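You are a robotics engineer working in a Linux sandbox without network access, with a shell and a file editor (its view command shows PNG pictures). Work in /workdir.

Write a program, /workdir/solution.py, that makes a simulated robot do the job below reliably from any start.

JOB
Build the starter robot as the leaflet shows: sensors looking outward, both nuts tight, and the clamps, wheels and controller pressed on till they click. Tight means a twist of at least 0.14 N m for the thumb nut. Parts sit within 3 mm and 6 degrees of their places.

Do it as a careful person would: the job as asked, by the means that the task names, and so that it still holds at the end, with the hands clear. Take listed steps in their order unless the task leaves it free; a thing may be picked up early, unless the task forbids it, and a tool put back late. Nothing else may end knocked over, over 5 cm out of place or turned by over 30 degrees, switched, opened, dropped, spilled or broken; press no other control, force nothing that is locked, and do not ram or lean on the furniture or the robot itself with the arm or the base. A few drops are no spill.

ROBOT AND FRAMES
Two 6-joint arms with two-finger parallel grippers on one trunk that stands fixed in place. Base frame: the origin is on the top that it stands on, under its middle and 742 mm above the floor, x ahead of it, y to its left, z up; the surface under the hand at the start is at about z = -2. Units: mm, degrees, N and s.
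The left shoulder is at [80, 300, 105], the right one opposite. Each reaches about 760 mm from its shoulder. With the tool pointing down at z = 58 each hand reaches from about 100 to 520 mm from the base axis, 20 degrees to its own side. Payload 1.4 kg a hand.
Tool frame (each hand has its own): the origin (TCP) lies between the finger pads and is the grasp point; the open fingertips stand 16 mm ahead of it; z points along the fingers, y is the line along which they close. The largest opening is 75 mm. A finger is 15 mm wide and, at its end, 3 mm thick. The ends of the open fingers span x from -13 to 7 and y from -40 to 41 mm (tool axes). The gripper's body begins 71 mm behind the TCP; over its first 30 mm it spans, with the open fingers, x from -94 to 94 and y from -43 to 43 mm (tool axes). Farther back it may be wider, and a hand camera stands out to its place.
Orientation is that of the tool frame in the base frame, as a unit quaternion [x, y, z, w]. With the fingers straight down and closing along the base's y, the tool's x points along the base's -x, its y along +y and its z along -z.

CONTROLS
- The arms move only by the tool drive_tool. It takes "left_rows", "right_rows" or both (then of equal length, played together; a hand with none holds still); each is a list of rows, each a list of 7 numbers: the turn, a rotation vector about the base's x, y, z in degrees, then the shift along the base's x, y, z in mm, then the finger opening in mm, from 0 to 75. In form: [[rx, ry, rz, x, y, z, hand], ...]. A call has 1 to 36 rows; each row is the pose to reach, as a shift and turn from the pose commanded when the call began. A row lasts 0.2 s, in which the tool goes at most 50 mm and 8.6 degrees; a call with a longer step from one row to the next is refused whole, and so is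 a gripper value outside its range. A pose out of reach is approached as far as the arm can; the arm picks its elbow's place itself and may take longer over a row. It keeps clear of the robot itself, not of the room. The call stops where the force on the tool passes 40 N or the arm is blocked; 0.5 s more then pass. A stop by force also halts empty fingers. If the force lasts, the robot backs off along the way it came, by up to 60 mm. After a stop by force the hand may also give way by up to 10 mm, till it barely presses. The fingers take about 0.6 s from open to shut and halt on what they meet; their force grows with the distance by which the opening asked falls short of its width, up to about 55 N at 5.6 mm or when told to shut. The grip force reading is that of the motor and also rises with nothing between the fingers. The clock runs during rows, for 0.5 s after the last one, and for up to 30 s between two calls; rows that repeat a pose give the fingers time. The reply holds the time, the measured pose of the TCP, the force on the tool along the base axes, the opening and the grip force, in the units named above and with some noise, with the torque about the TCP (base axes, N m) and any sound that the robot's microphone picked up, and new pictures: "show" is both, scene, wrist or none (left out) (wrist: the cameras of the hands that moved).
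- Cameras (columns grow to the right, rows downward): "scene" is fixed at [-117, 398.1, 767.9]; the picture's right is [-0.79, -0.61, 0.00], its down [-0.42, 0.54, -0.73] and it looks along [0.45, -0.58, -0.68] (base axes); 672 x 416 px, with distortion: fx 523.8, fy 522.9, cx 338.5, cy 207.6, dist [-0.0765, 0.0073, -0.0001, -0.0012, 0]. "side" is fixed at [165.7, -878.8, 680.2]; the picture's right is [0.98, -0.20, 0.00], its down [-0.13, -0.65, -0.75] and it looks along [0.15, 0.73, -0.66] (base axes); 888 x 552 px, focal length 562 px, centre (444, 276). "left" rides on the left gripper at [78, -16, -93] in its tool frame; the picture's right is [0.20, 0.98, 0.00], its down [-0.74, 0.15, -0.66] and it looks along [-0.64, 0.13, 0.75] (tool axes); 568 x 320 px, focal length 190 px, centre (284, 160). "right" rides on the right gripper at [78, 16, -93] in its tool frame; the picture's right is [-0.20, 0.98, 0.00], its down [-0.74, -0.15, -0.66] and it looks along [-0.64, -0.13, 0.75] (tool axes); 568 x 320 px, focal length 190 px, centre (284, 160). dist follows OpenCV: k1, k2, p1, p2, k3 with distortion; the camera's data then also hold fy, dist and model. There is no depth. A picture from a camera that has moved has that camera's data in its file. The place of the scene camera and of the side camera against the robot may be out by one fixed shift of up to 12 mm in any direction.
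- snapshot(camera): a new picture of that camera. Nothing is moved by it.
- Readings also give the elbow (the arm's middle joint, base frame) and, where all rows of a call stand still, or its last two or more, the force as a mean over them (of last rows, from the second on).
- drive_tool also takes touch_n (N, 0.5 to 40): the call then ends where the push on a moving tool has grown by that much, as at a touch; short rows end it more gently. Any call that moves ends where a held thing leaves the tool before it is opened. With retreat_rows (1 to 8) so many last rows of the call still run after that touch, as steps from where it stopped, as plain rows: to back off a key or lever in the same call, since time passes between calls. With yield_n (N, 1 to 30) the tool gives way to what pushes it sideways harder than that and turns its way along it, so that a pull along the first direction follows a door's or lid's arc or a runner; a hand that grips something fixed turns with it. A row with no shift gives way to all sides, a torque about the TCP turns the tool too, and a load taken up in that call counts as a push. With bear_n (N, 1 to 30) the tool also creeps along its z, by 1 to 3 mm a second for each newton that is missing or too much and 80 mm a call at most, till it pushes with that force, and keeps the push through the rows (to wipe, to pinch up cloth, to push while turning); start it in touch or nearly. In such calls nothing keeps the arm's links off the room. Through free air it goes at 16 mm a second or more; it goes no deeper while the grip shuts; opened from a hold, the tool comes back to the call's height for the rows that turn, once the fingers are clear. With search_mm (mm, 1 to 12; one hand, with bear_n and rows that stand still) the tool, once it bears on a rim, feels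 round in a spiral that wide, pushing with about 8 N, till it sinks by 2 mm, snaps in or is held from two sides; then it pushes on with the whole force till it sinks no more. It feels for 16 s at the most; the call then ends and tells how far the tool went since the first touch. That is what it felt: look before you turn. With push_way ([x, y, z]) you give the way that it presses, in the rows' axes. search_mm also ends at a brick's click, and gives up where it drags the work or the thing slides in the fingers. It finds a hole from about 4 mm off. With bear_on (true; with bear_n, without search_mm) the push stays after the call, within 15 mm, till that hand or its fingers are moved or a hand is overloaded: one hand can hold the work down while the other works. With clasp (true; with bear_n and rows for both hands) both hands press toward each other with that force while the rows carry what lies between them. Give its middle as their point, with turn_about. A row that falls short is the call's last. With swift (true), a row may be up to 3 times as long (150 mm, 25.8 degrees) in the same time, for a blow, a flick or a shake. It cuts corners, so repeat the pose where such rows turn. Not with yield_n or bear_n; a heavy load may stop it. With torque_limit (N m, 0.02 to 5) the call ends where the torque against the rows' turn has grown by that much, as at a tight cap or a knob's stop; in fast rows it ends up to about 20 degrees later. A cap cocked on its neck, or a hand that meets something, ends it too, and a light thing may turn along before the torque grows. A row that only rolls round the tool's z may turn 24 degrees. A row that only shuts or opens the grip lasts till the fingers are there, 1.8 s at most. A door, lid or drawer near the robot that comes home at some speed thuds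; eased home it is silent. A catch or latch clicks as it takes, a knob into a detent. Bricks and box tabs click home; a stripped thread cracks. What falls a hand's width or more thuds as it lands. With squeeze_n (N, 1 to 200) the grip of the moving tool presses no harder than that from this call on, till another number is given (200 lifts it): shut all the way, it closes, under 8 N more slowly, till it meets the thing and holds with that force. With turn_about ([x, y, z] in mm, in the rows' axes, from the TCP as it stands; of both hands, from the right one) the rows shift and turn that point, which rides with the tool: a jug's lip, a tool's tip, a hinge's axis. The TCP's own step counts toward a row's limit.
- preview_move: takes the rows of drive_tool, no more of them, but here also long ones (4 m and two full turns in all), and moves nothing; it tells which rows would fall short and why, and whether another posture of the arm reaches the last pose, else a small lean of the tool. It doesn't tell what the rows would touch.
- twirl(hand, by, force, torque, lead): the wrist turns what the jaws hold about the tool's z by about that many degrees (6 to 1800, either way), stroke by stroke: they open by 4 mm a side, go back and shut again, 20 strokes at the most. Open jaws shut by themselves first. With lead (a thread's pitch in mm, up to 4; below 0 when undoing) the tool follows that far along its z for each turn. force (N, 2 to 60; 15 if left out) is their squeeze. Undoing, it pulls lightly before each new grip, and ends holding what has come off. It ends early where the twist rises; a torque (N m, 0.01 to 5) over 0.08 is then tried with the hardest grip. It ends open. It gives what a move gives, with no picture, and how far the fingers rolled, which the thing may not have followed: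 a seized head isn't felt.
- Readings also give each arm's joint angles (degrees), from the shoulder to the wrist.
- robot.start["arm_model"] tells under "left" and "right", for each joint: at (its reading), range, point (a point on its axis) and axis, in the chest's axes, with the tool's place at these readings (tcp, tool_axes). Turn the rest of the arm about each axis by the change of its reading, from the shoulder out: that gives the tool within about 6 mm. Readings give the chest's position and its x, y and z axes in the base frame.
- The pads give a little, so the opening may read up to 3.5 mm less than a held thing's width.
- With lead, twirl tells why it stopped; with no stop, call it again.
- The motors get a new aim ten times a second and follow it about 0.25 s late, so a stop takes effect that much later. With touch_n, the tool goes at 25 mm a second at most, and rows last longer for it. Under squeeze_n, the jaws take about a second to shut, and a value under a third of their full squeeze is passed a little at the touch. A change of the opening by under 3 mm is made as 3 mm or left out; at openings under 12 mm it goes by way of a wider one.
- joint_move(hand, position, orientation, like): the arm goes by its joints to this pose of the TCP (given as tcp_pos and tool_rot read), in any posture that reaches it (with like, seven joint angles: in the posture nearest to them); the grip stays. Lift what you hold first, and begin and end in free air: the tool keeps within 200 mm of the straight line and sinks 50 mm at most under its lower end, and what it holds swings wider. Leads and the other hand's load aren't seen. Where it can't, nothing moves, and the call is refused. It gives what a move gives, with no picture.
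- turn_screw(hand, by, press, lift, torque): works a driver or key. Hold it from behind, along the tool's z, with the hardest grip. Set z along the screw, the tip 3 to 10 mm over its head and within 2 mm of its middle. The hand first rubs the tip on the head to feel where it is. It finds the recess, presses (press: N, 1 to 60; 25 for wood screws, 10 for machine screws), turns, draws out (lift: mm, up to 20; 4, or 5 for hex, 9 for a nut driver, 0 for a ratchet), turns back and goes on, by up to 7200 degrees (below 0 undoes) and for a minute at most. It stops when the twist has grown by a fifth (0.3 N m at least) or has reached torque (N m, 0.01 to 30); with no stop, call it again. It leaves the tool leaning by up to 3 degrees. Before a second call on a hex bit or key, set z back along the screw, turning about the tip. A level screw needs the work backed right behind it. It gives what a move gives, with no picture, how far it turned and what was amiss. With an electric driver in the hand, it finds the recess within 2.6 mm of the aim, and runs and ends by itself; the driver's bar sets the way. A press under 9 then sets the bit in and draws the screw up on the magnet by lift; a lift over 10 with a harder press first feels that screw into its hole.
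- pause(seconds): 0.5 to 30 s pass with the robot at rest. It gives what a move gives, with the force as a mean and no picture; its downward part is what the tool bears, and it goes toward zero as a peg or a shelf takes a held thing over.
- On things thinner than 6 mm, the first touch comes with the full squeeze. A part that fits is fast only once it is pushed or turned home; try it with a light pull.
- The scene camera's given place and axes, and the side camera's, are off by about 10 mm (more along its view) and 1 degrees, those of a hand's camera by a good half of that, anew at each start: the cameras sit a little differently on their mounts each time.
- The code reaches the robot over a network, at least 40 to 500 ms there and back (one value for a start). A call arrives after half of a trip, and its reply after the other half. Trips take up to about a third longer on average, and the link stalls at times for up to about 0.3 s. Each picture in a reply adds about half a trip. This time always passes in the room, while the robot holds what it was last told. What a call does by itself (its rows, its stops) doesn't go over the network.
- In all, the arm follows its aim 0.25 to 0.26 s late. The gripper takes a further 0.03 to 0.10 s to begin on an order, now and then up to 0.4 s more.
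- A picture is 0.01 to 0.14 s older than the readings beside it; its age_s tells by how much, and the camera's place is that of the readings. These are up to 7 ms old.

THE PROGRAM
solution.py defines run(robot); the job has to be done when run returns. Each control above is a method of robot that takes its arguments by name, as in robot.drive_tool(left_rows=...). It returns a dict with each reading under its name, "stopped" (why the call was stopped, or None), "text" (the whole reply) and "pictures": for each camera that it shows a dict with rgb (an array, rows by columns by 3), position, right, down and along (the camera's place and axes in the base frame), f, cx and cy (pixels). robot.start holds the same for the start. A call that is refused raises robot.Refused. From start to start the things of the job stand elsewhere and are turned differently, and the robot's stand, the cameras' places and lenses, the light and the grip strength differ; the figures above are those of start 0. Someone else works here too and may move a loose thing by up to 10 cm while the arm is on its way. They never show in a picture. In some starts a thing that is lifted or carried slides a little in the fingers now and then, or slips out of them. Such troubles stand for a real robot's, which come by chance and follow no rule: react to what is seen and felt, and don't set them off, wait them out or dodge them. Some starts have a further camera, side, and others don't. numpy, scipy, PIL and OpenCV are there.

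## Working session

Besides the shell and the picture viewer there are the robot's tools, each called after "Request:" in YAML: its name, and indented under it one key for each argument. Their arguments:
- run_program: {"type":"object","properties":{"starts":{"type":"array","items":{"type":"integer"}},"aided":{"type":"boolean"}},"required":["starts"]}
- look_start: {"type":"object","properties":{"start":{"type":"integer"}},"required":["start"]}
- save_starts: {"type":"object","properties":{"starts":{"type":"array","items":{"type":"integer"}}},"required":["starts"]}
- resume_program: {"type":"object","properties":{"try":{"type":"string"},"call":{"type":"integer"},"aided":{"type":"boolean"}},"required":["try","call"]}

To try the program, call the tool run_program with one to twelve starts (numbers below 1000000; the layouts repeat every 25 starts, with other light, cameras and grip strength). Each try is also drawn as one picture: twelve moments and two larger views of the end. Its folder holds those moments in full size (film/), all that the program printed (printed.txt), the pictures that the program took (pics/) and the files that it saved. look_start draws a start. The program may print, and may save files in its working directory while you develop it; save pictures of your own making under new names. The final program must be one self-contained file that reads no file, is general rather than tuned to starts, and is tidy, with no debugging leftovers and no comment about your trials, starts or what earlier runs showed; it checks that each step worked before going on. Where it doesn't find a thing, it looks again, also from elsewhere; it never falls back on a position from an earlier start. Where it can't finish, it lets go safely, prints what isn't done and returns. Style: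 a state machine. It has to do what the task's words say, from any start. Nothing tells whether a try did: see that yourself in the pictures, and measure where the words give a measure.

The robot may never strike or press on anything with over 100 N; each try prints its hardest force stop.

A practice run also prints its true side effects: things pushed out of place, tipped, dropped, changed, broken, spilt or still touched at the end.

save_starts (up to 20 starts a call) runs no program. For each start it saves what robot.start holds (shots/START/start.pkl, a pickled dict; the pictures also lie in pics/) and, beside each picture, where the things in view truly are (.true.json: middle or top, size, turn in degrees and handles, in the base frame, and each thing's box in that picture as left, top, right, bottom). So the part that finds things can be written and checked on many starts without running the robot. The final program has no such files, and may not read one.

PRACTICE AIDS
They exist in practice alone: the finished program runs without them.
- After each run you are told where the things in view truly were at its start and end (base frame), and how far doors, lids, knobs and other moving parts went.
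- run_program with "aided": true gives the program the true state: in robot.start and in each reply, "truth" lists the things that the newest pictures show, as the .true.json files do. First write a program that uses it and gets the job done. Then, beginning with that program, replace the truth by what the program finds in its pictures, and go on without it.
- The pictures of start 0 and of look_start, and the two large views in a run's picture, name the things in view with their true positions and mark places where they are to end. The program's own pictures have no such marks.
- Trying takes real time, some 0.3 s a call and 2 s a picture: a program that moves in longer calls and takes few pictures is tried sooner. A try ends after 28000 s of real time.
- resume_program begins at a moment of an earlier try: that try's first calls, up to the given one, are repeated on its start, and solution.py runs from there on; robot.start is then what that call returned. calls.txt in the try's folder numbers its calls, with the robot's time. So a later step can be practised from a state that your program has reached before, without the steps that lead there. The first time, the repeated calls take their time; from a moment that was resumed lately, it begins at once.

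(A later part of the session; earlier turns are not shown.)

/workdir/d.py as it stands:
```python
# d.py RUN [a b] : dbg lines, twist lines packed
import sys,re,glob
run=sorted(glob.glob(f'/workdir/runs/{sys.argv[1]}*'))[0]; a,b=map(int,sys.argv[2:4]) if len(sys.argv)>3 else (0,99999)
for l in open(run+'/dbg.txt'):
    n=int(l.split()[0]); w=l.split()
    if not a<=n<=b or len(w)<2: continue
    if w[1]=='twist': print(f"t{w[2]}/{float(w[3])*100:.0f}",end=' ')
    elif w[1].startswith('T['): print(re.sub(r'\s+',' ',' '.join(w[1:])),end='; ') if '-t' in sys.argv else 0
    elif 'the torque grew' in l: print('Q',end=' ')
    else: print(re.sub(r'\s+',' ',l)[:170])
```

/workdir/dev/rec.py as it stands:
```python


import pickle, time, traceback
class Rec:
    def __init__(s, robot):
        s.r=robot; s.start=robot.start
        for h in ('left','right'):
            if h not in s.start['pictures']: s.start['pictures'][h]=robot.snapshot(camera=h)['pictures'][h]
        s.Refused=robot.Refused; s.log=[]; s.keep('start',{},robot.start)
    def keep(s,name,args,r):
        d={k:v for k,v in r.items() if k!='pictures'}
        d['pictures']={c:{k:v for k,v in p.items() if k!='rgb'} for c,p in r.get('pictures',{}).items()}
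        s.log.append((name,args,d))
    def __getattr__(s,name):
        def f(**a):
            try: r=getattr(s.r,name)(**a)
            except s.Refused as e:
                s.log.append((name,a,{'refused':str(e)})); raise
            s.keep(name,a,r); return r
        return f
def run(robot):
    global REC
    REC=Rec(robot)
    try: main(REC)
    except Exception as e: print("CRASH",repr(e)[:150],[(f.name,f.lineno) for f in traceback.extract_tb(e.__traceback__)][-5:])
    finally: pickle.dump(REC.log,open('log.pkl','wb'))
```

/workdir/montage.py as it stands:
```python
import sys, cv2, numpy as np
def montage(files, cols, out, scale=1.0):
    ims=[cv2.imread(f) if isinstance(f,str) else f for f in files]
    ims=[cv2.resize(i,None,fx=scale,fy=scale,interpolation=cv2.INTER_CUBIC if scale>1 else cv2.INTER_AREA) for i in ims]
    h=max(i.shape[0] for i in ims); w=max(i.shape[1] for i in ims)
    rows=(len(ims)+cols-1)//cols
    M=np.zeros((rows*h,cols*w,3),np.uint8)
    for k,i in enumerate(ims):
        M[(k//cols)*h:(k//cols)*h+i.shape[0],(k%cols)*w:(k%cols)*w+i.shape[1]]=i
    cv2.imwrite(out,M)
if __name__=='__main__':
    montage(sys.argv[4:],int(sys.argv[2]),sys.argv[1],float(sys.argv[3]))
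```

```bash
cd /workdir && cat src/k_skills.py src/l_fastening.py
```

```text
# ------------------------------------------------------------------ taking, setting down and fitting parts

HARDEST, HOME = 32.0, 1.7


class Handler(Planner):
    def watch(self, arm, reply, thing):
        """Takes in a picture that has to show the thing, and what the arm holds."""
        supports = self.look(arm, reply, thing)
        for wanted in (arm.held, thing):
            if wanted and supports[wanted] < SEEN * (0.5 if wanted is arm.held else 1):
                raise Lost(wanted)
        return supports

    def straddle(self, thing, stance, pose):
        """Brings the open fingers round the pinch of a stance at a pose in the frame of a thing."""
        arm, pinch = stance.arm, stance.grasp.pinch

        def tool(back):
            return self.over_floor(self.pose(thing) @ pose @ stance.twin @ stance.grasp.tool, pinch) @ shift(z=-back)

        self.watch(arm, self.travel(arm, arm.posture(tool(HOVER)), pinch.gap, show="wrist"), thing)
        self.watch(arm, arm.move(tool(24), 12, show="wrist"), thing)
        arm.settle(tool(14), 2)
        self.watch(arm, arm.move(tool(9), 4, show="wrist"), thing)
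        arm.settle(tool(0))

    def pick(self, thing, stance):
        arm, pinch = stance.arm, stance.grasp.pinch
        self.straddle(thing, stance, SAME)
        self.look(arm, arm.grip(pinch.width + 5, show="wrist"), thing)
        arm.grip(0, squeeze_n=30)
        pads = shift(z=-PAD) @ inv(arm.tool) @ self.pose(thing) @ stance.twin @ stance.grasp.tool @ shift(z=PAD)
        if not -4 < arm.gap - pinch.width < 2:
            arm.grip(pinch.gap)
            raise Lost(thing)
        self.odd *= 1 - around(self.middle(thing), 25)
        if thing.kind.name + " stand" in KINDS and thing.offset is SAME:
            self.things.append(Thing(KINDS[thing.kind.name + " stand"], thing.place, SAME))
        pads = to_pose(to_step(pads) * (0, 1, 0, 1, 0, 1))
        arm.held, arm.grasp, thing.place = thing, stance.grasp, None
        arm.first_hold = thing.offset = shift(z=PAD) @ pads @ shift(z=-PAD) @ inv(stance.grasp.tool)
        arm.move(shift(z=12) @ arm.tool @ shift(z=-3), 5)
        self.watch(arm, arm.move(shift(z=10) @ arm.tool @ shift(z=-25), show="wrist"), thing)
        log(" picked", round(arm.gap - pinch.width, 1), to_step(thing.offset @ stance.grasp.tool))

    def release(self, arm, width):
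        """Opens the fingers as far as leaves them the most room on both their sides."""
        arm.held, obstacles = None, self.obstacles(arm.held)
        gap = max(np.ceil(width + np.arange(1.2, 10)),
                  key=lambda gap: min(self.clearance(arm, arm.tool, gap, obstacles), (gap - width) / 2) - abs(gap - width - 5) / 50)
        arm.grip(gap)
        log(" release", gap - width, round(arm.gap - gap, 1))
        if arm.gap < gap - 1:
            gap = max(arm.gap - 1, width + 0.5)
            arm.grip(0)
            arm.grip(gap)

    def set_down(self, thing, stance):
        """Puts the held part on the table at a station."""
        arm, station = stance.arm, stance.station

        def tool(height):
            return shift(z=height) @ station.pose @ stance.twin @ inv(thing.offset)

        def height():
            return carry(self.pose(thing), thing.kind.solid.corners)[:, 2].min() - self.world.table

        self.watch(arm, self.travel(arm, arm.joints_for(tool(40)), show="wrist"), thing)
        self.watch(arm, arm.move(tool(9), 10, show="wrist"), thing)
        arm.move(tool(4), 3)
        lag = arm.lag
        arm.move(shift(z=-height() - 4) @ arm.tool, 2.5)
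        arm.ease((lag + arm.lag) / 2)
        log(" set", round(height(), 1))
        if height() > 4:
            self.odd += (self.shown + 1) * around(self.middle(thing), 15)
            raise Trouble(f"something lies where the {thing.kind.name} was to be put")
        lies = shift(*self.middle(thing) - carry(station.lies, thing.kind.solid.middle)) @ station.lies
        self.release(arm, stance.grasp.pinch.width)
        thing.place, thing.offset = self.world.new_place(), station.rest
        self.world.put(thing.place, lies @ inv(station.rest), (3, 3, 4))
        self.upset.add(thing.kind)
        arm.ease(lag)
        self.watch(arm, self.withdraw(arm), thing)

    def slide(self, handle, here, there):
        """Slides the chassis over the table by a part of it."""
        arm, start, pinch = here.arm, self.pose(self.chassis), here.grasp.pinch
        offset = inv(start) @ here.station.pose
        self.straddle(self.chassis, here, offset)
        arm.grip(0, squeeze_n=20)
        start, goal, lag = self.pose(self.chassis), there.station.pose @ inv(offset), arm.lag
        hold, count = inv(start) @ arm.tool, int(np.abs(apart(start, goal)).max() / 4) + 2
        postures = [arm.joints_for(between(start, goal, share) @ hold) for share in np.linspace(0, 1, count)]
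        arm.send([joints + lag + arm.strain(joints, self.world.tool(arm.hand, joints)[:3, 3], (0, 0, -2)) for joints in postures])
        self.world.put(self.chassis.place, arm.tool @ inv(hold), (3, 3, 4))
        self.release(arm, max(arm.gap + 1, pinch.width))
        arm.ease(lag)
        self.watch(arm, self.withdraw(arm), self.chassis)

    def seat_tool(self, thing, stance, height, snuggle=-1.2):
        """The tool's pose with the held part that far short of its seat, and that far toward a wall that guides it in."""
        seat = stance.station.seat
        return self.pose(self.chassis) @ shift(*np.dot((height, snuggle), (seat.way, seat.wall))) @ seat.pose @ stance.twin @ inv(thing.offset)

    def seat_error(self, thing, stance):
        """The turn and shift of the held part from its seat, in the chassis' axes."""
        middle = shift(*thing.kind.solid.middle)
        return apart(stance.station.seat.pose @ stance.twin @ middle, inv(self.pose(self.chassis)) @ self.pose(thing) @ middle)

    def seat_height(self, thing, stance):
        return self.seat_error(thing, stance)[3:] @ stance.station.seat.way

    def line_up(self, thing, stance):
        """Brings the held part to just short of where it meets its seat."""
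        arm, seat = stance.arm, stance.station.seat
        for height in (9, 4.5, 1.8, 4, 1.8, 4, 1.8):
            self.watch(arm, arm.move(self.seat_tool(thing, stance, seat.entry + height), 6, show="wrist"), self.chassis)
            if height < 2 and length(np.cross(self.seat_error(thing, stance)[3:], seat.way)) < 0.8:
                break
        if length(self.seat_error(thing, stance)[3:] - np.multiply(seat.way, seat.entry)) > 7:
            raise Trouble(f"something is in the way of the {thing.kind.name}")
        log(" above", self.seat_error(thing, stance), truth(self, thing, stance))

    def touch_look(self, arm, reply, *fitted):
        """Takes in a picture after a touch that may have shifted the chassis."""
        self.world.loosen(self.chassis.place, 1.5)
        return self.look(arm, reply, self.chassis, *fitted)

    def sink(self, thing, stance, lag):
        """Lets the held part into its seat as far as it goes under a light push; gives how far it has yet to go."""
        arm, seat, before = stance.arm, stance.station.seat, np.inf
        while seat.snug - 1 < (height := self.seat_height(thing, stance)) < before - 1:
            snuggle = -1.2 if height > seat.entry - 1.3 else 2.5 * (height > seat.snug + 0.5)
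            before, postures = height, arm.line(self.seat_tool(thing, stance, min(height, seat.entry + 1) - 5, snuggle), 2)
            self.touch_look(arm, arm.send(np.add(postures + postures[-1:], lag), show="wrist"))
            log("  in", self.seat_error(thing, stance), arm.force, truth(self, thing, stance))
        return height

    def sweep(self, thing, stance, count):
        """Slides the held part, which rests on a rim, across the middle of its seat, each time a little differently."""
        arm, seat, start, axes = stance.arm, stance.station.seat, stance.arm.tool, self.pose(self.chassis)[:3, :3]
        miss, ray = self.seat_error(thing, stance)[3:], unit(self.middle(thing) - arm.camera[:3, 3]) @ axes
        rise, slope = np.clip(min(np.subtract(seat.rims, miss @ seat.way), key=abs), -1.5, 1.5), ray @ seat.way
        miss += ray * rise * slope / (slope ** 2 + 0.1) + (0.1 + 0.12 * count) * np.cos(2.4 * count + np.array([0, np.pi / 2, 0]))
        across = axes @ (np.cross(seat.way, np.cross(seat.way, miss)) + np.sign(seat.entry - 1.3 - miss @ seat.way) * np.multiply(seat.wall, 1.5))
        for _ in range(9):
            arm.play(arm.line(shift(*unit(across) * 2.2) @ arm.tool, 1.2))
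            if apart(start, arm.tool)[3:] @ unit(across) > length(across) + 0.9:
                break
        log("  wiggled", self.seat_error(thing, stance), arm.force, truth(self, thing, stance))

    def bearing(self, arm, joints, seat, force):
        """The lead of the joints that pushes on the part in a seat with this force."""
        chassis = self.pose(self.chassis)
        return arm.strain(joints, carry(chassis, seat.foot), chassis[:3, :3] @ seat.push * force)

    def press(self, arm, seat, lag, force):
        """Presses down with about this force and lets off again; gives the force to try next."""
        arm.ease(lag + self.bearing(arm, arm.joints, seat, force))
        felt = length(arm.force)
        self.touch_look(arm, arm.ease(lag, show="wrist"))
        return min(force * min(1.3, HARDEST / felt), 1.4 * HARDEST)

    def insert(self, thing, stance, attempt):
        """Feels the held part into its seat and presses it, if it is pressed from above; gives whether it is in."""
        arm, seat = stance.arm, stance.station.seat
        lag, force, presses = arm.lag, 17 if seat.snug else 8, 0
        for count in range(9):
            height = self.sink(thing, stance, lag)
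            if not seat.short and height < seat.snug + 2.5:
                force, presses = self.press(arm, seat, lag, force), presses + 1
                log("  pushed", self.seat_error(thing, stance), round(force), truth(self, thing, stance))
                height = self.seat_height(thing, stance)
                thing.home = self.clicked if seat.hold else height < HOME
            if thing.home or presses > 3 or count > 4 + presses or (seat.short and height < seat.short + 1.2):
                break
            self.sweep(thing, stance, count + 2 * attempt)
        arm.ease(lag)
        return thing.home or height < seat.snug + 1.5

    def withdraw(self, arm):
        """Draws the opened fingers out of the work."""
        goal = arm.tool @ shift(z=-45)
        reply = arm.move(goal, 8, show="wrist")
        return arm.move(goal, 8, show="wrist") if reply["stopped"] else reply

    def fit(self, thing, stance):
        """Puts the held part into its seat and lets go."""
        arm, seat = stance.arm, stance.station.seat
        hover = shift(z=25) @ self.seat_tool(thing, stance, seat.entry + 3)
        self.watch(arm, self.travel(arm, arm.joints_for(hover), show="wrist"), self.chassis)
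        self.clicked = False
        for attempt in range(4):
            self.line_up(thing, stance)
            if attempt == 3:
                raise Trouble(f"the {thing.kind.name} does not go in")
            if self.insert(thing, stance, attempt):
                break
        height = 0 if thing.home else self.seat_height(thing, stance)
        self.release(arm, stance.grasp.pinch.width)
        thing.place, thing.offset, thing.seat = self.chassis.place, shift(*np.multiply(seat.way, height)) @ seat.pose, seat
        self.fitted.append(thing)
        self.inspect(arm, thing)

    def inspect(self, arm, thing):
        """Draws the hand off a fitted part and sees whether that is in its seat, and how deep."""
        supports = self.touch_look(arm, self.withdraw(arm), thing)
        height = apart(thing.seat.pose, thing.offset)[3:] @ thing.seat.way
        if not thing.seat.hold and supports[thing] > SEEN:
            thing.home = abs(height) < HOME + (1.5 if thing.home else 0.5)
        elif thing.seat.hold in ("hooks", "shaft", "click"):
            thing.home = self.clicked
        if thing.home:
            thing.offset = thing.seat.pose
        log(" fitted", thing.kind.name, thing.home, round(height, 1), round(supports[thing], 2), truth(self, thing))


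# ------------------------------------------------------------------ making parts fast

SNUG_TWIST, TIGHT_TWIST, THREAD = 0.11, 0.26, 6.05 * 360


class Fastener(Handler):
    def squeeze_on(self, wheel):
        """Presses a wheel home between its hub and the back of its motor."""
        motor = min((thing for thing in self.fitted if thing.kind is KINDS["motor"]), key=lambda thing: length(apart(thing.offset, wheel.offset)[3:]))
        stance = self.stance_at(AXLE_ENDS, self.pose(motor))
        arm = stance.arm
        self.straddle(self.chassis, stance, motor.offset)
        for force in (20, 35, 55):
            if not self.clicked:
                self.touch_look(arm, arm.grip(0, squeeze_n=force, show="wrist"))
                log("  squeezed", force, arm.gap, truth(self, wheel))
        self.release(arm, arm.gap + 1)
        self.inspect(arm, wheel)

    def press_on(self, thing):
        """Presses a part from above with the shut fingertips till it clicks."""
        top = shift(*carry(thing.offset, thing.kind.solid.middle)[:2], carry(thing.offset, thing.kind.solid.corners)[:, 2].max())
        stance, force = self.stance_at(FINGERTIPS, self.pose(self.chassis) @ top), 26
        arm = stance.arm
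        self.straddle(self.chassis, stance, top)
        lag = arm.lag
        for _ in range(3):
            if not self.clicked:
                force = self.press(arm, thing.seat, lag, force)
        self.inspect(arm, thing)

    def press_again(self, thing):
        """Takes hold of a part that stands proud of its seat and presses it in."""
        stance = self.stance_at(thing.kind, self.pose(self.chassis) @ thing.seat.pose, thing, seat=thing.seat)
        arm = stance.arm
        self.straddle(self.chassis, stance, between(thing.seat.pose, thing.offset, 0.7))
        lag = arm.lag
        arm.grip(0, squeeze_n=45)
        self.press(arm, thing.seat, lag, HARDEST if thing.seat.snug else 15)
        self.release(arm, stance.grasp.pinch.width)
        self.inspect(arm, thing)

    def bracing(self, helper, nut):
        """The stance in which the helper holds the chassis down and leaves the most room over the nut, or None."""
        middle, worker = self.middle(nut), self.other(helper)
        forearm = np.linspace(middle[:2], BASE[worker.hand][:2], 8)
        stations = [Station(self, BRACE, self.pose(self.chassis) @ spot, self.obstacles()) for spot in BRACE_SPOTS]
        for station in stations:
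            hull = (station.tools[..., :3, :3] @ HAND_POINTS[::3].T + station.tools[..., :3, 3:]).swapaxes(-1, -2) - middle
            near = np.hypot(length(hull[..., :2]), 3 * np.maximum(45 - hull[..., 2], 0)).min(-1)
            wrist = length((station.tools @ (-44, 0, -240, 1))[..., None, :2] - forearm).min(-1)
            crowding = np.maximum(125 - near, 0) / 2 + np.maximum(210 - wrist, 0) / 3
            station.surcharge([crowding if arm is helper else np.inf for arm in self.arms])
        stances = first_carry(stations, stations)[1]
        return stances and stances[0]

    def nut_tool(self, nut, angle):
        return self.pose(self.chassis) @ nut.seat.pose @ turn(z=-angle) @ ON_THREAD.tool

    def stroke(self, brace, nut):
        """The longest run of angles through which the hand that does not brace can turn the nut."""
        arm, obstacles, gap = self.other(brace.arm), self.obstacles(nut), ON_THREAD.pinch.gap
        helper = [(HAND, brace.station.pose @ brace.twin @ brace.grasp.tool)]

        def free(tool):
            return (joint_room(arm.joints_for(tool)) > 6 and self.clearance(arm, tool, gap, obstacles) > -1 and
                    all(self.clearance(arm, tool @ shift(z=-back), gap, helper) > 12 for back in (0, HOVER)))

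        marks = "".join("x" if free(self.nut_tool(nut, angle)) else "-" for angle in range(0, 360, 8))
        return 8 * np.arange(*max(re.finditer("x*", 2 * marks), key=lambda run: len(run[0])).span())

    def twist(self, arm, nut, angles):
        """Turns a nut through one stroke, in ever smaller steps as it comes down and grows tight, and lets go."""
        lag, angle, twists = arm.lag, angles[0], [0]
        arm.grip(0, squeeze_n=200)
        if abs(arm.gap - ON_THREAD.pinch.width) > 4:
            arm.grip(ON_THREAD.pinch.gap)
            raise Lost(nut) if self.setbacks else Trouble("the fingers missed the nut")
        while angle < angles[-1] and not nut.home:
            step = min(3 if nut.twist > SNUG_TWIST else max(THREAD - 150 - nut.screwed, 16), angles[-1] - angle)
            postures = [arm.joints_for(self.nut_tool(nut, mark)) for mark in np.linspace(angle, angle + step, int(step / 8.1) + 2)]
            arm.send([joints + lag + arm.strain(joints, self.middle(nut), (0, 0, -2)) for joints in postures])
            angle, nut.screwed, nut.twist = angle + step, nut.screwed + step, max(arm.torque[2], nut.twist - 0.02)
            twists.append(arm.torque[2])
            nut.home = np.mean(twists[-2:]) > TIGHT_TWIST
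        log("  twist", len(twists) - 1, np.mean(twists[-2:]))
        arm.send([arm.joints + lag], ON_THREAD.pinch.gap)

    def turn_back(self, arm, nut, angles):
        """Lifts the open fingers off a nut, turns them back to the start of their stroke and sets them on again."""
        over = shift(z=-15)
        marks = [arm.joints_for(arm.tool @ over)] + [arm.joints_for(self.nut_tool(nut, angle) @ over) for angle in angles[::-1]]
        marks = [joints for joints in marks[:-1] if joints[5] <= marks[0][5]] + marks[-1:]
        postures = arm.line(arm.tool @ over, 5) + [joints for pair in zip(marks, marks[1:]) for joints in postures_between(arm.hand, *pair, 48)]
        if self.touch_look(arm, arm.send(np.add(postures + marks[-1:], arm.free_lag), show="wrist"))[self.chassis] < 0.8 * SEEN:
            raise Trouble("the chassis gave way")
        arm.settle(self.nut_tool(nut, angles[0]) @ over, 4)
        arm.settle(self.nut_tool(nut, angles[0]), 2)
        log("    ", truth(self, nut))

    def screw_down(self, nut):
        """Turns a nut down stroke by stroke till it is tight, while the other hand holds the chassis."""
        braces = filter(None, (self.bracing(arm, nut) for arm in self.arms))
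        brace, angles = max(((brace, self.stroke(brace, nut)) for brace in braces), key=lambda way: len(way[1]), default=(None, []))
        log("brace", brace and (brace.arm.hand, round(brace.cost)), 8 * len(angles))
        if len(angles) < (12 if awkwardness(self.pose(self.chassis)) > 3 and self.slides < 2 else 5):
            raise Awkward("the two hands have no room at the nut")
        helper, arm = brace.arm, self.other(brace.arm)
        self.straddle(self.chassis, brace, inv(self.pose(self.chassis)) @ brace.station.pose)
        lag, helper.busy = helper.lag, True
        helper.ease(lag + helper.strain(helper.joints, carry(helper.tool, (0, 0, 16)), (0, 0, -21)))
        self.world.loosen(self.chassis.place, 2)
        self.straddle(self.chassis, Stance(None, arm, ON_THREAD, turn(z=-angles[0]), 0), nut.seat.pose)
        braced, most = helper.tool, max(nut.screwed, THREAD) + 360
        self.twist(arm, nut, angles)
        while not nut.home and nut.screwed < most and length(apart(braced, helper.tool)[3:]) < 12:
            self.turn_back(arm, nut, angles)
            self.twist(arm, nut, angles)
        self.touch_look(arm, self.withdraw(arm))
        helper.ease(lag)
        self.touch_look(helper, self.withdraw(helper))
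        helper.busy = False
```

```bash
cd /workdir && cat dev/aid.py | head -90; cat mv.py; python3 d.py 039_start2 | cut -c1-200; ls runs/039_start2; cat runs/039_start2/calls.txt | head -40 | cut -c1-200
```

```text
np.set_printoptions(precision=1,suppress=True,linewidth=200)
TRUE={'robot chassis':('chassis',0),'motor clamp':('clamp',180),'wall sensor':('sensor',0),'drive wheel':('wheel',197),'spacer':('spacer',0),'thumb nut':('nut',0),'yellow battery':('battery',0),'deck board':('deck',0),'square motor':('motor',0)}
def note(**k): REC.log[-1][2].setdefault('notes',{}).update(k)
def N(): return len(REC.log)-1
_look=Watcher.look
def look(self,arm,reply,*wanted):
    s=_look(self,arm,reply,*wanted)
    note(**{'look':(arm.hand,arm.gap,arm.mount,[(t.kind.name,inv(arm.camera)@self.pose(t),s.get(t)) for t in self.things])})
    return s
Watcher.look=look
def from_truth(w,robot):
    for t in robot.start['truth']:
        if t['name'] in TRUE:
            n,y=TRUE[t['name']]; k=KINDS[n]
            th=w.add(k,SAME,shift(*t['centre'][:2])@turn(z=t['yaw']+y)@shift(*-k.solid.middle[:2]),(1,1,12 if n=='wheel' else 2))
            if n=='chassis': w.chassis=th
    for arm in w.arms:
        w.find_mount(arm,[(Picture(robot.start['pictures'][arm.hand]),arm.gap,arm.camera[2,:3])])
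def extra(reply):
    return ' | '.join(l for l in reply['text'].split('\n') if not re.match(r'clock|left_|right_|chest|\w+ joints allow|truth|pictures|stops so far',l))[:260]
NAMES={k:v[0] for k,v in TRUE.items()}
_scan=Surveyor.scan
def scan(self,arm,reply):
    _scan(self,arm,reply)
    note(**{'look':(arm.hand,arm.gap,arm.mount,[(t.kind.name,inv(arm.camera)@self.pose(t),None) for t in self.things])})
Surveyor.scan=scan
def report(w):
    T=[e[2]['truth'] for e in REC.log if 'truth' in e[2]]; out=[]
    for t in (T[-1] if T else []):
        if t['name'] not in NAMES: continue
        e=min([(length(w.middle(th)[:2]-t['centre'][:2])) for th in w.all_of(KINDS[NAMES[t['name']]])],default=999)
        out.append(f"{e:.0f}" if e<12 else f"{NAMES[t['name']]}{t['centre'][:2]}:{e:.0f}")
    print('err',*out,'| lack',[k.name for k in w.lacking([k for k in KINDS.values() if k.colours])],'unsure',[(t.kind.name,w.middle(t)[:2].round().tolist()) for t in w.things if w.loose(t) and not t.sure],'table',round(w.world.table,1))


LOG=open('dbg.txt','w') if __name__!='solution' and 'newlog' not in globals() else None
def log(*a):
    if a[0]: print(N(),*a,file=LOG,flush=True)
def tilts(sts): return [round(np.arcsin((s.station.pose@s.twin@s.grasp.tool)[2,0])/RAD) for s in sts if hasattr(s.station,'pose')]
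_take=Room.take_in
def take_in(self,reply):
    if N() and extra(reply): log('   >',extra(reply))
    return _take(self,reply)
Room.take_in=take_in
def snapshot(w):
    idx=lambda x,xs:next((i for i,y in enumerate(xs) if y is x),None)
    return dict(state=w.world.state,cov=w.world.cov,unseen=w.unseen,upset=[k.name for k in w.upset],
      things=[(t.kind.name,t.place,t.offset,idx(t.offset,t.kind.rests),idx(t.seat,SEATS),t.belief,t.lead,t.home,t in w.things,idx(w.holder(t),w.arms),t.screwed) for t in w.things+[f for f in w.fitted if f not in w.things]],
      arms=[(a.mount,a.command,a.opening,a.first_hold,a.held and idx(a.grasp,a.held.kind.grasps)) for a in w.arms])
def save(w):
    pickle.dump(snapshot(w),open(f'state_{N()}.pkl','wb')); note(world=(w.world.state,None,[(t.kind.name,t.place,t.offset) for t in w.things]))
def restore(w,s):
    w.world.state,w.world.cov,w.unseen,w.upset=s['state'],s['cov'],s['unseen'],{KINDS[k] for k in s['upset']}
    w.things=[]
    for k,p,o,r,se,b,l,h,known,arm,*more in s['things']:
        t=Thing(KINDS[k],p,o if r is None else KINDS[k].rests[r],None if se is None else SEATS[se],b,l,h,*more)
        if known: w.things.append(t)
        if t.seat: w.fitted.append(t)
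        if t.seat and h: t.offset=t.seat.pose
        if arm is not None: w.arms[arm].held=t
    w.leaflet=w.all_of(KINDS['leaflet'])[0]; w.views*=6
    for a,v in zip(w.arms,s['arms']):
        a.mount,a.command,a.opening,a.first_hold,g=v
        if a.held: a.grasp=a.held.kind.grasps[g]
STATES=[]
def resume(w):
    if STATES: restore(w,min(STATES,key=lambda s:sum(np.abs(v[1]-a.joints).sum() if v[1] is not None else 5 for v,a in zip(s['arms'],w.arms))))
    return bool(STATES)
def where(e): return [(f.name,f.lineno) for f in traceback.extract_tb(e.__traceback__)][1:5]
def truth(w,thing,stance=None):
    seat=stance.station.seat if stance else thing.seat
    T=next((e[2]['truth'] for e in REC.log[::-1] if 'truth' in e[2]),[]); c=[t for t in T if t['name']=='robot chassis']
    if not c: return ''
    c=c[0]; C=inv(shift(*c['centre'])@turn(z=c['yaw'])@shift(z=-24.5)); want=carry(seat.pose,seat.kind.solid.middle)
    o=[(carry(C,t['centre'])-want,t['tilt']) for t in T if NAMES.get(t['name'],t['name'].split()[-1])==thing.kind.name or thing.kind.name in t['name']]
    o=min(o,key=lambda e:length(e[0]),default=None)
    return f"T{c['centre']}{c['yaw']:.0f}/{c['tilt']} ".replace('.0','')+(f"{o[0].round().astype(int)}/{o[1]}" if o and length(o[0])<60 else '-')


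class Stop(Exception):
    def __init__(s,w,*a): save(w)


# mv.py RUN [a b]: true moves of things that no hand is near
from tl import *
d,L=newlog(sys.argv[1]); a,b=(map(int,sys.argv[2:4]) if len(sys.argv)>2 else (0,len(L))); last={}
for n,(nm,ar,r) in enumerate(L):
    if 'truth' not in r: continue
    cur={}
    for t in r['truth']: cur.setdefault(t['name'],[]).append(t)
    for k,ts in cur.items():
        old=last.setdefault(k,[])
        for t in ts:
            ds=[length(np.subtract(o['centre'],t['centre'])) for o in old]
            if ds and min(ds)<5: old[int(np.argmin(ds))]=t; continue
            tcp=min(length(np.subtract(r[h+'_tcp_pos'],t['centre'])) for h in HANDS)
            if a<=n<=b and n and tcp>(0 if 'chassis' in k else 50): print(n,r['clock'],k,t['centre'],t['yaw'],'tilt',t['tilt'],'hand',round(tcp))
            old.append(t)
10 > the left forearm leant on something, up to 5 N 
15 > the left forearm leant on something, up to 8 N 
16 > the left forearm leant on something, up to 4 N 
31 plan motor 0 right [ 425.8 -199.5] [ 287. -313.9] [0, 0] 
32 TROUBLE the motor is not where it was [('take', 2202), ('pick', 1820), ('straddle', 1812), ('watch', 1802)] 
34 TROUBLE no motor can be brought to its place [('choose', 2180), ('plan', 1786)] 
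34 TROUBLE no motor can be brought to its place [('choose', 2180), ('plan', 1786)] 
34 TROUBLE no motor can be brought to its place [('choose', 2180), ('plan', 1786)] 
calls.txt
dbg.txt
film
film.png
log.pkl
pics
printed.txt
solution.py
state_31.pkl
state_34.pkl
1 8.8 s joint_move
2 12.6 s drive_tool
3 21.9 s drive_tool
4 30.8 s drive_tool
5 35.6 s drive_tool
6 44.0 s drive_tool
7 53.6 s drive_tool
8 58.6 s drive_tool
9 61.4 s joint_move
10 69.2 s drive_tool
11 71.3 s drive_tool
12 79.2 s drive_tool
13 86.8 s drive_tool
14 90.8 s drive_tool
15 96.7 s drive_tool
16 101.7 s drive_tool
17 105.8 s joint_move
18 107.3 s drive_tool
19 114.3 s drive_tool
20 123.1 s drive_tool
21 126.1 s drive_tool
22 132.0 s drive_tool
23 140.3 s drive_tool
24 147.7 s drive_tool
25 157.1 s drive_tool
26 164.9 s drive_tool
27 170.5 s drive_tool
28 178.3 s drive_tool
29 189.0 s drive_tool
30 196.7 s drive_tool
31 207.6 s drive_tool
32 208.7 s joint_move
33 209.9 s drive_tool
```

```bash
cd /workdir && python3 mv.py 039_start2 | head -40; cat v.py | head -30; cat tl.py | head -50
```

```text
2 12.6 drive wheel [515.0, -293.0, 23.0] -56.0 tilt 90 hand 142
10 69.2 robot chassis [325.0, -151.0, 24.0] 146.0 tilt 0 hand 243
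10 69.2 deck board [157.0, -61.0, 16.0] -104.0 tilt 0 hand 223
10 69.2 wall sensor [278.0, -200.0, 4.0] -34.0 tilt 67 hand 297
10 69.2 motor clamp [217.0, -101.0, 6.0] 18.0 tilt 90 hand 224
10 69.2 drive wheel [142.0, -125.0, 23.0] -119.0 tilt 90 hand 273
11 71.3 robot chassis [320.0, -177.0, 24.0] 157.0 tilt 0 hand 227
11 71.3 square motor [253.0, -228.0, 7.0] 144.0 tilt 90 hand 262
11 71.3 spacer [71.0, -39.0, 11.0] -95.0 tilt 0 hand 192
11 71.3 spacer [503.0, -144.0, 11.0] 24.0 tilt 0 hand 312
11 71.3 deck board [63.0, -99.0, 16.0] -61.0 tilt 0 hand 220
11 71.3 wall sensor [281.0, -238.0, 4.0] -69.0 tilt 67 hand 277
11 71.3 motor clamp [212.0, -109.0, 6.0] 31.0 tilt 90 hand 159
11 71.3 drive wheel [118.0, -160.0, 23.0] -98.0 tilt 90 hand 223
13 86.8 spacer [41.0, -33.0, 11.0] -74.0 tilt 0 hand 209
13 86.8 deck board [47.0, -106.0, 16.0] -36.0 tilt 0 hand 252
14 90.8 robot chassis [289.0, -284.0, 24.0] 173.0 tilt 0 hand 298
14 90.8 square motor [226.0, -277.0, 7.0] -122.0 tilt 90 hand 279
14 90.8 spacer [197.0, -271.0, 11.0] 76.0 tilt 0 hand 267
14 90.8 spacer [28.0, -44.0, 11.0] -148.0 tilt 0 hand 183
14 90.8 deck board [29.0, -129.0, 16.0] -42.0 tilt 0 hand 203
14 90.8 wall sensor [286.0, -353.0, 9.0] 22.0 tilt 126 hand 295
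14 90.8 wall sensor [264.0, -350.0, 4.0] -97.0 tilt 67 hand 318
14 90.8 motor clamp [188.0, -179.0, 6.0] 57.0 tilt 90 hand 191
15 96.7 square motor [460.0, -171.0, 7.0] 72.0 tilt 90 hand 298
15 96.7 motor clamp [194.0, -172.0, 9.0] 71.0 tilt 180 hand 256
# v.py RUN [-s scale] [-c cols] [-b x0,y0,x1,y1] [-n (no overlay)] call...
from tl import *
import argparse
ap=argparse.ArgumentParser(); ap.add_argument('run'); ap.add_argument('calls',nargs='+'); ap.add_argument('-s',type=float,default=2.5); ap.add_argument('-c',type=int,default=2); ap.add_argument('-b',default='174,20,394,220'); ap.add_argument('-n',action='store_true')
a=ap.parse_args(); d,L=newlog(a.run); ims=[]; bx=(0,0,568,320) if a.b=='f' else tuple(map(int,a.b.split(',')))
for c in a.calls:
    n=int(c.rstrip('n')); lk=L[n][2].get('notes',{}).get('look')
    for h in L[n][2]['pictures']:
        if h not in HANDS: continue
        sc=[]
        if lk and lk[0]==h and not a.n and not c.endswith('n'): sc=[(KINDS[k].solid,P) for k,P,_ in lk[3] if k in KINDS]+[(fingers(lk[1]),inv(lk[2]))]
        im=draw(getpic(d,L,n,h),sc,bx,a.s); cv2.putText(im,f'{n} '+(' '.join(f'{k[:4]}{v:.2f}' for k,_,v in lk[3] if v is not None) if lk else ''),(3,14),0,.45,(0,0,255),1); ims.append(im)
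montage(ims,a.c,'/tmp/m.png')
import sys,glob,pickle,os
for f in sorted(glob.glob('/workdir/src/*.py')): exec(compile(open(f).read(),f,'exec'))
from montage import montage
np.set_printoptions(precision=2,suppress=True,linewidth=200)
def load(run):
    L=pickle.load(open(f'/workdir/runs/{run}/log.pkl','rb'))
    for d in L:
        for p in d['pictures'].values(): p['rgb']=cv2.imdecode(p['rgb'],1)
    return L
def campose(p):
    T=np.eye(4);T[:3,0]=p['right'];T[:3,1]=p['down'];T[:3,2]=p['along'];T[:3,3]=p['position']
    u,_,v=np.linalg.svd(T[:3,:3]);T[:3,:3]=u@v
    return T
def proj(p,X):
    c=carry(inv(campose(p)),X);return c[...,:2]/c[...,2:]*p['f']+[p['cx'],p['cy']]
def crop(im,c,r,s,g=1.0):
    M=np.array([[s,0,(r-c[0])*s],[0,s,(r-c[1])*s]],float)
    o=cv2.warpAffine(im,M,(int(2*r*s),int(2*r*s)),flags=cv2.INTER_CUBIC)
    return (255*(o[...,::-1]/255.)**g).astype(np.uint8)
def rd(d,h):
    T=shift(*d[h+'_tcp_pos']); T[:3,:3]=Rotation.from_quat(d[h+'_tool_rot']).as_matrix(); return T

def newlog(run):
    d=glob.glob(f'/workdir/runs/{run}*')[0] if not os.path.isdir(f'/workdir/runs/{run}') else f'/workdir/runs/{run}'
    return d,pickle.load(open(d+'/log.pkl','rb'))
def getpic(d,L,n,h):
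    fs=sorted(glob.glob(f'{d}/pics/*_{h}.png'),key=lambda f:int(os.path.basename(f).split('_')[0])); ns=[i for i,e in enumerate(L) if h in e[2].get('pictures',{})]
    p=dict(L[n][2]['pictures'][h]); p['rgb']=cv2.imread(fs[ns.index(n)-len(ns)])[...,::-1].copy(); return p
def draw(p,scene,box,s,which=None,g=.8):
    pic=Picture(p); x0,y0,x1,y1=box
    im=(np.clip(pic.rgb*.72,0,1)**g*255).astype(np.uint8)[y0:y1,x0:x1,::-1]
    im=cv2.resize(im,None,fx=s,fy=s,interpolation=cv2.INTER_CUBIC)
    for i in (range(len(scene)) if which is None else which):
        if carry(scene[i][1],scene[i][0].middle)[2]<20: continue
        try: m=Match(pic,scene,i,np.array([0,0,-1.]),2,2.5)
        except Exception: continue
        for q in (m.pixels+.5-(x0,y0))*s-.5: cv2.circle(im,tuple(np.rint(q).astype(int).tolist()),0 if s<3 else 1,[(0,255,0),(255,0,255),(0,0,255),(255,255,0)][i%4],-1)
    return im
```

View /workdir/runs/039_start2/film.png

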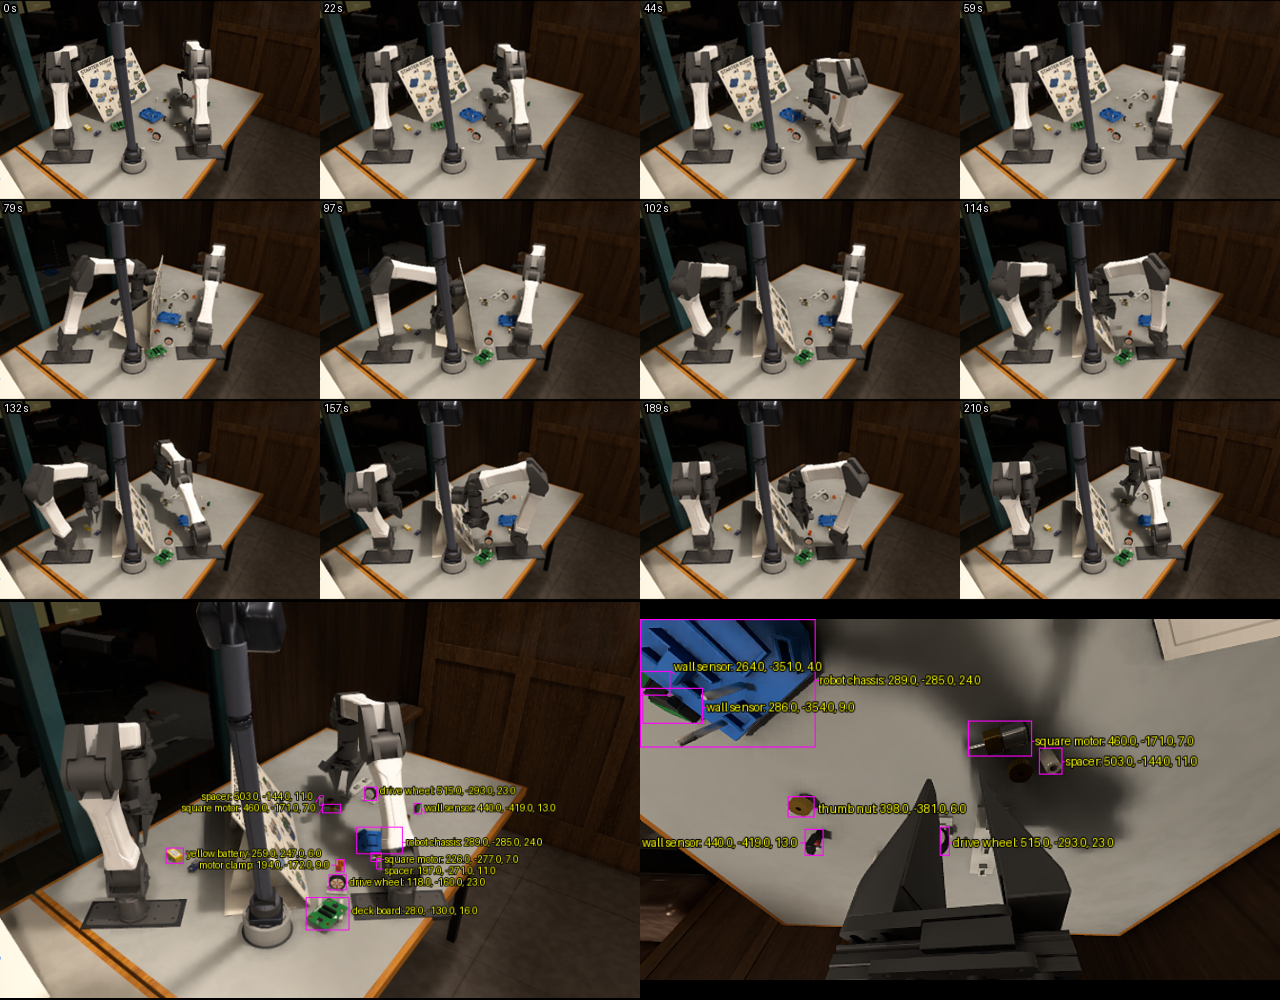

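```bash
cd /workdir && cat t_sv.py; cat t_leaf.py; cat src/ia_leaflet.py; sed -n 1,200p src/b_solids.py | grep -n "def distance" -A22; grep -n "LEAFLET" -A3 src/c_shapes.py
```

```text
# t_sv.py RUN... : replay the first survey, keep all finds with their errors in /tmp/sv_RUN.pkl
from tl import *
import time
exec(open('dev/rec.py').read()); exec(open('dev/aid.py').read())
def full(d,L,n):
    r=dict(L[n][2]); r['pictures']={h:getpic(d,L,n,h) for h in r.get('pictures',{})}; return r
class Fake:
    Refused=Exception
    def __init__(s,r): s.start=r
OUT=[]
_f=Overhead.finds
def finds(s,kind,rests):
    for f in _f(s,kind,rests):
        m=carry(s.camera,f.middle); e=min([length(m[:2]-p[:2]) for k,p in KNOWN if k==kind.name],default=999)
        OUT.append(dict(run=run,n=N()-1,k=kind.name,m=m,sup=f.support,hue=f.hue,shown=f.shown,e=e,dist=length(f.middle),lead=f.lead)); yield f
Overhead.finds=finds
if __name__=='__main__':
  for run in sys.argv[1:]:
    d,L=newlog(run); REC=Rec(Fake(full(d,L,0))); w=Surveyor(REC); OUT.clear()
    last=min(int(re.findall(r'_(\d+).pkl',f)[0]) for f in glob.glob(d+'/state_*.pkl')); s=pickle.load(open(f'{d}/state_{last}.pkl','rb'))
    x,y,a=[s['state'][t[1]] for t in s['things'] if t[0]=='leaflet'][0]
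    KNOWN=[(t[0],s['state'][t[1]]) for t in s['things'] if t[5]>1.4]+[(NAMES[t['name']],np.array(t['centre'])) for e in L[:last] for t in e[2].get('truth',[]) if t['name'] in NAMES]
    w.leaflet=w.add(KINDS['leaflet'],SAME,shift(x,y)@turn(z=a),0)
    for n,(nm,a,r) in enumerate(L[:last+1]):
        if 'refused' in r: continue
        w.take_in(r); REC.log.append(L[n])
        for arm in w.arms:
            if a.get('show')=='wrist' and arm.hand in r['pictures']: w.scan(arm,full(d,L,n))
    report(w); pickle.dump((OUT,getattr(w,'odd',None),getattr(w,'shown',None),[(t.kind.name,w.pose(t)) for t in w.things]),open(f'/tmp/sv{os.environ.get("TAG","")}_{run}.pkl','wb'))
from t_sv import *
import t_sv
d,L=newlog('036_start6'); t_sv.REC=Rec(Fake(full(d,L,0))); w=Builder(t_sv.REC); restore(w,pickle.load(open(d+'/state_153.pkl','rb')))
P=w.pose(w.leaflet); print(P[:3,3],yaw_of(P))
for n in (154,155,156,157,158):
    a=w.arms[0]; a.read(L[n][2]); pts=carry(inv(P),link_points('left',a.joints))
    print(n,[round(LEAFLET.distance(p[None],150)) for p in pts[10:]])
print(pts.round()[14:23])
print([round(LEAFLET.distance(carry(inv(P)@a.tool,HAND_POINTS),150))])
a.read(L[155][2]); im=draw(getpic(d,L,155,'left'),[(LEAFLET,inv(a.camera)@P)],(0,0,568,320),1.0)
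f=sorted(glob.glob(d+'/film/*.png')); print(L[157][2]['clock'],[x.split('/')[-1] for x in f])
b=cv2.imread([x for x in f if int(x.split('_')[-1][:-5])>L[160][2]['clock']][0]); print(b.shape)
montage([im,cv2.resize(b,(568,int(568*b.shape[0]/b.shape[1])))[:320]],2,'/tmp/m.png')
# ------------------------------------------------------------------ finding the leaflet, which the arms have to keep clear of


def leaflet_ink(across, up):
    """How dark the print is at points of the sheet: its title and its twelve drawings."""
    ink = 0.25 * (np.abs(across + 80) < 113) * (np.abs(up - 286) < 11)
    for index, (y, x) in enumerate(itertools.product((215, 126, 46), (-150, -50, 50, 150))):
        radius, darkness = {0: (30, 0.75), 10: (37, 0.7), 11: (35, 0.7)}.get(index, (30, 0.36))
        ink = ink + darkness * np.clip((radius - np.hypot(across - x, up - y)) / 16 + 0.5, 0, 1)
    return ink


def leaflet_likeness(picture, camera, frames, backs, alongs):
    """How well the picture shows the leaflet's print, for each frame and each shift back from it and along it."""
    across, up = np.meshgrid(np.arange(alongs[0] - 250, alongs[-1] + 250, 10.0), np.arange(5, 300, 10.0))
    on_sheet = across.ravel() - alongs[:, None]
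    inks, sheets = leaflet_ink(on_sheet, up.ravel()).T.astype(np.float32), (np.abs(on_sheet.T) < 210).astype(np.float32)
    red = cv2.GaussianBlur(picture.rgb[..., 0], None, 1.5)

    def likeness(frame):
        view = inv(camera) @ frame
        points = carry(view @ turn(x=60), np.dstack([across, up, 0 * up])) + backs[:, None, None, None] * view[:3, 1]
        strips = cv2.remap(red, np.vstack(picture.project(points)).astype(np.float32), None, cv2.INTER_LINEAR)
        paper = cv2.morphologyEx(strips, cv2.MORPH_CLOSE, np.ones((1, 11)))
        dark, lit = (values.reshape(len(backs), -1) for values in (1 - strips / (paper + 0.01), np.clip(3 * paper - 0.9, 0, 1)))
        count, darks, ink = lit @ sheets + 1, lit * dark @ sheets, lit @ inks
        shared = np.maximum(lit * dark @ inks - darks * ink / count, 0)
        fit = shared ** 2 / (lit * dark ** 2 @ sheets - darks ** 2 / count + 1) / (lit @ inks ** 2 - ink ** 2 / count + 1)
        return count * fit ** 2 * (carry(turn(x=-60), inv(view)[:3, 3])[2] + 0.87 * backs > 40)[:, None]

    return np.array([likeness(frame) for frame in frames])


def find_leaflet(views, near=None):
    """The leaflet's pose on the table, from (picture, camera) pairs; anywhere, or near a pose."""
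    if near is None:
        frames, backs, alongs = [turn(z=yaw) for yaw in range(-210, 31, 4)], np.arange(0, 750, 12.0), np.arange(-720, 721, 12.0)
    else:
        frames, backs, alongs = [near @ turn(z=yaw) for yaw in range(-8, 9)], np.arange(-45, 46, 3.0), np.arange(-45, 46, 3.0)
    scores = sum(leaflet_likeness(picture, camera, frames, backs, alongs) for picture, camera in views)
    frame, back, along = np.unravel_index(scores.argmax(), scores.shape)
    return frames[frame] @ shift(alongs[along], backs[back]), scores.max()


118:    def distance(self, points, limit):
119-        """How near the nearest of the points comes, up to limit; under 0 inside."""
120-        near = points[((points > self.low - limit) & (points < self.high + limit)).all(1)]
121-        if not len(near):
122-            return limit
123-        return min(np.maximum.reduceat(self.normals @ near.T - self.offsets[:, None], self.first[:-1]).min(), limit)
124-
125-
49:LEAFLET = Solid([(np.array([[(x, 0, 0), (x, 190, 0), (x, 152, 264)] for x in (-214, 214)], float), CREAM)])
50-
51-# ------------------------------------------------------------------ the gripper, in the tool's frame
52-
```

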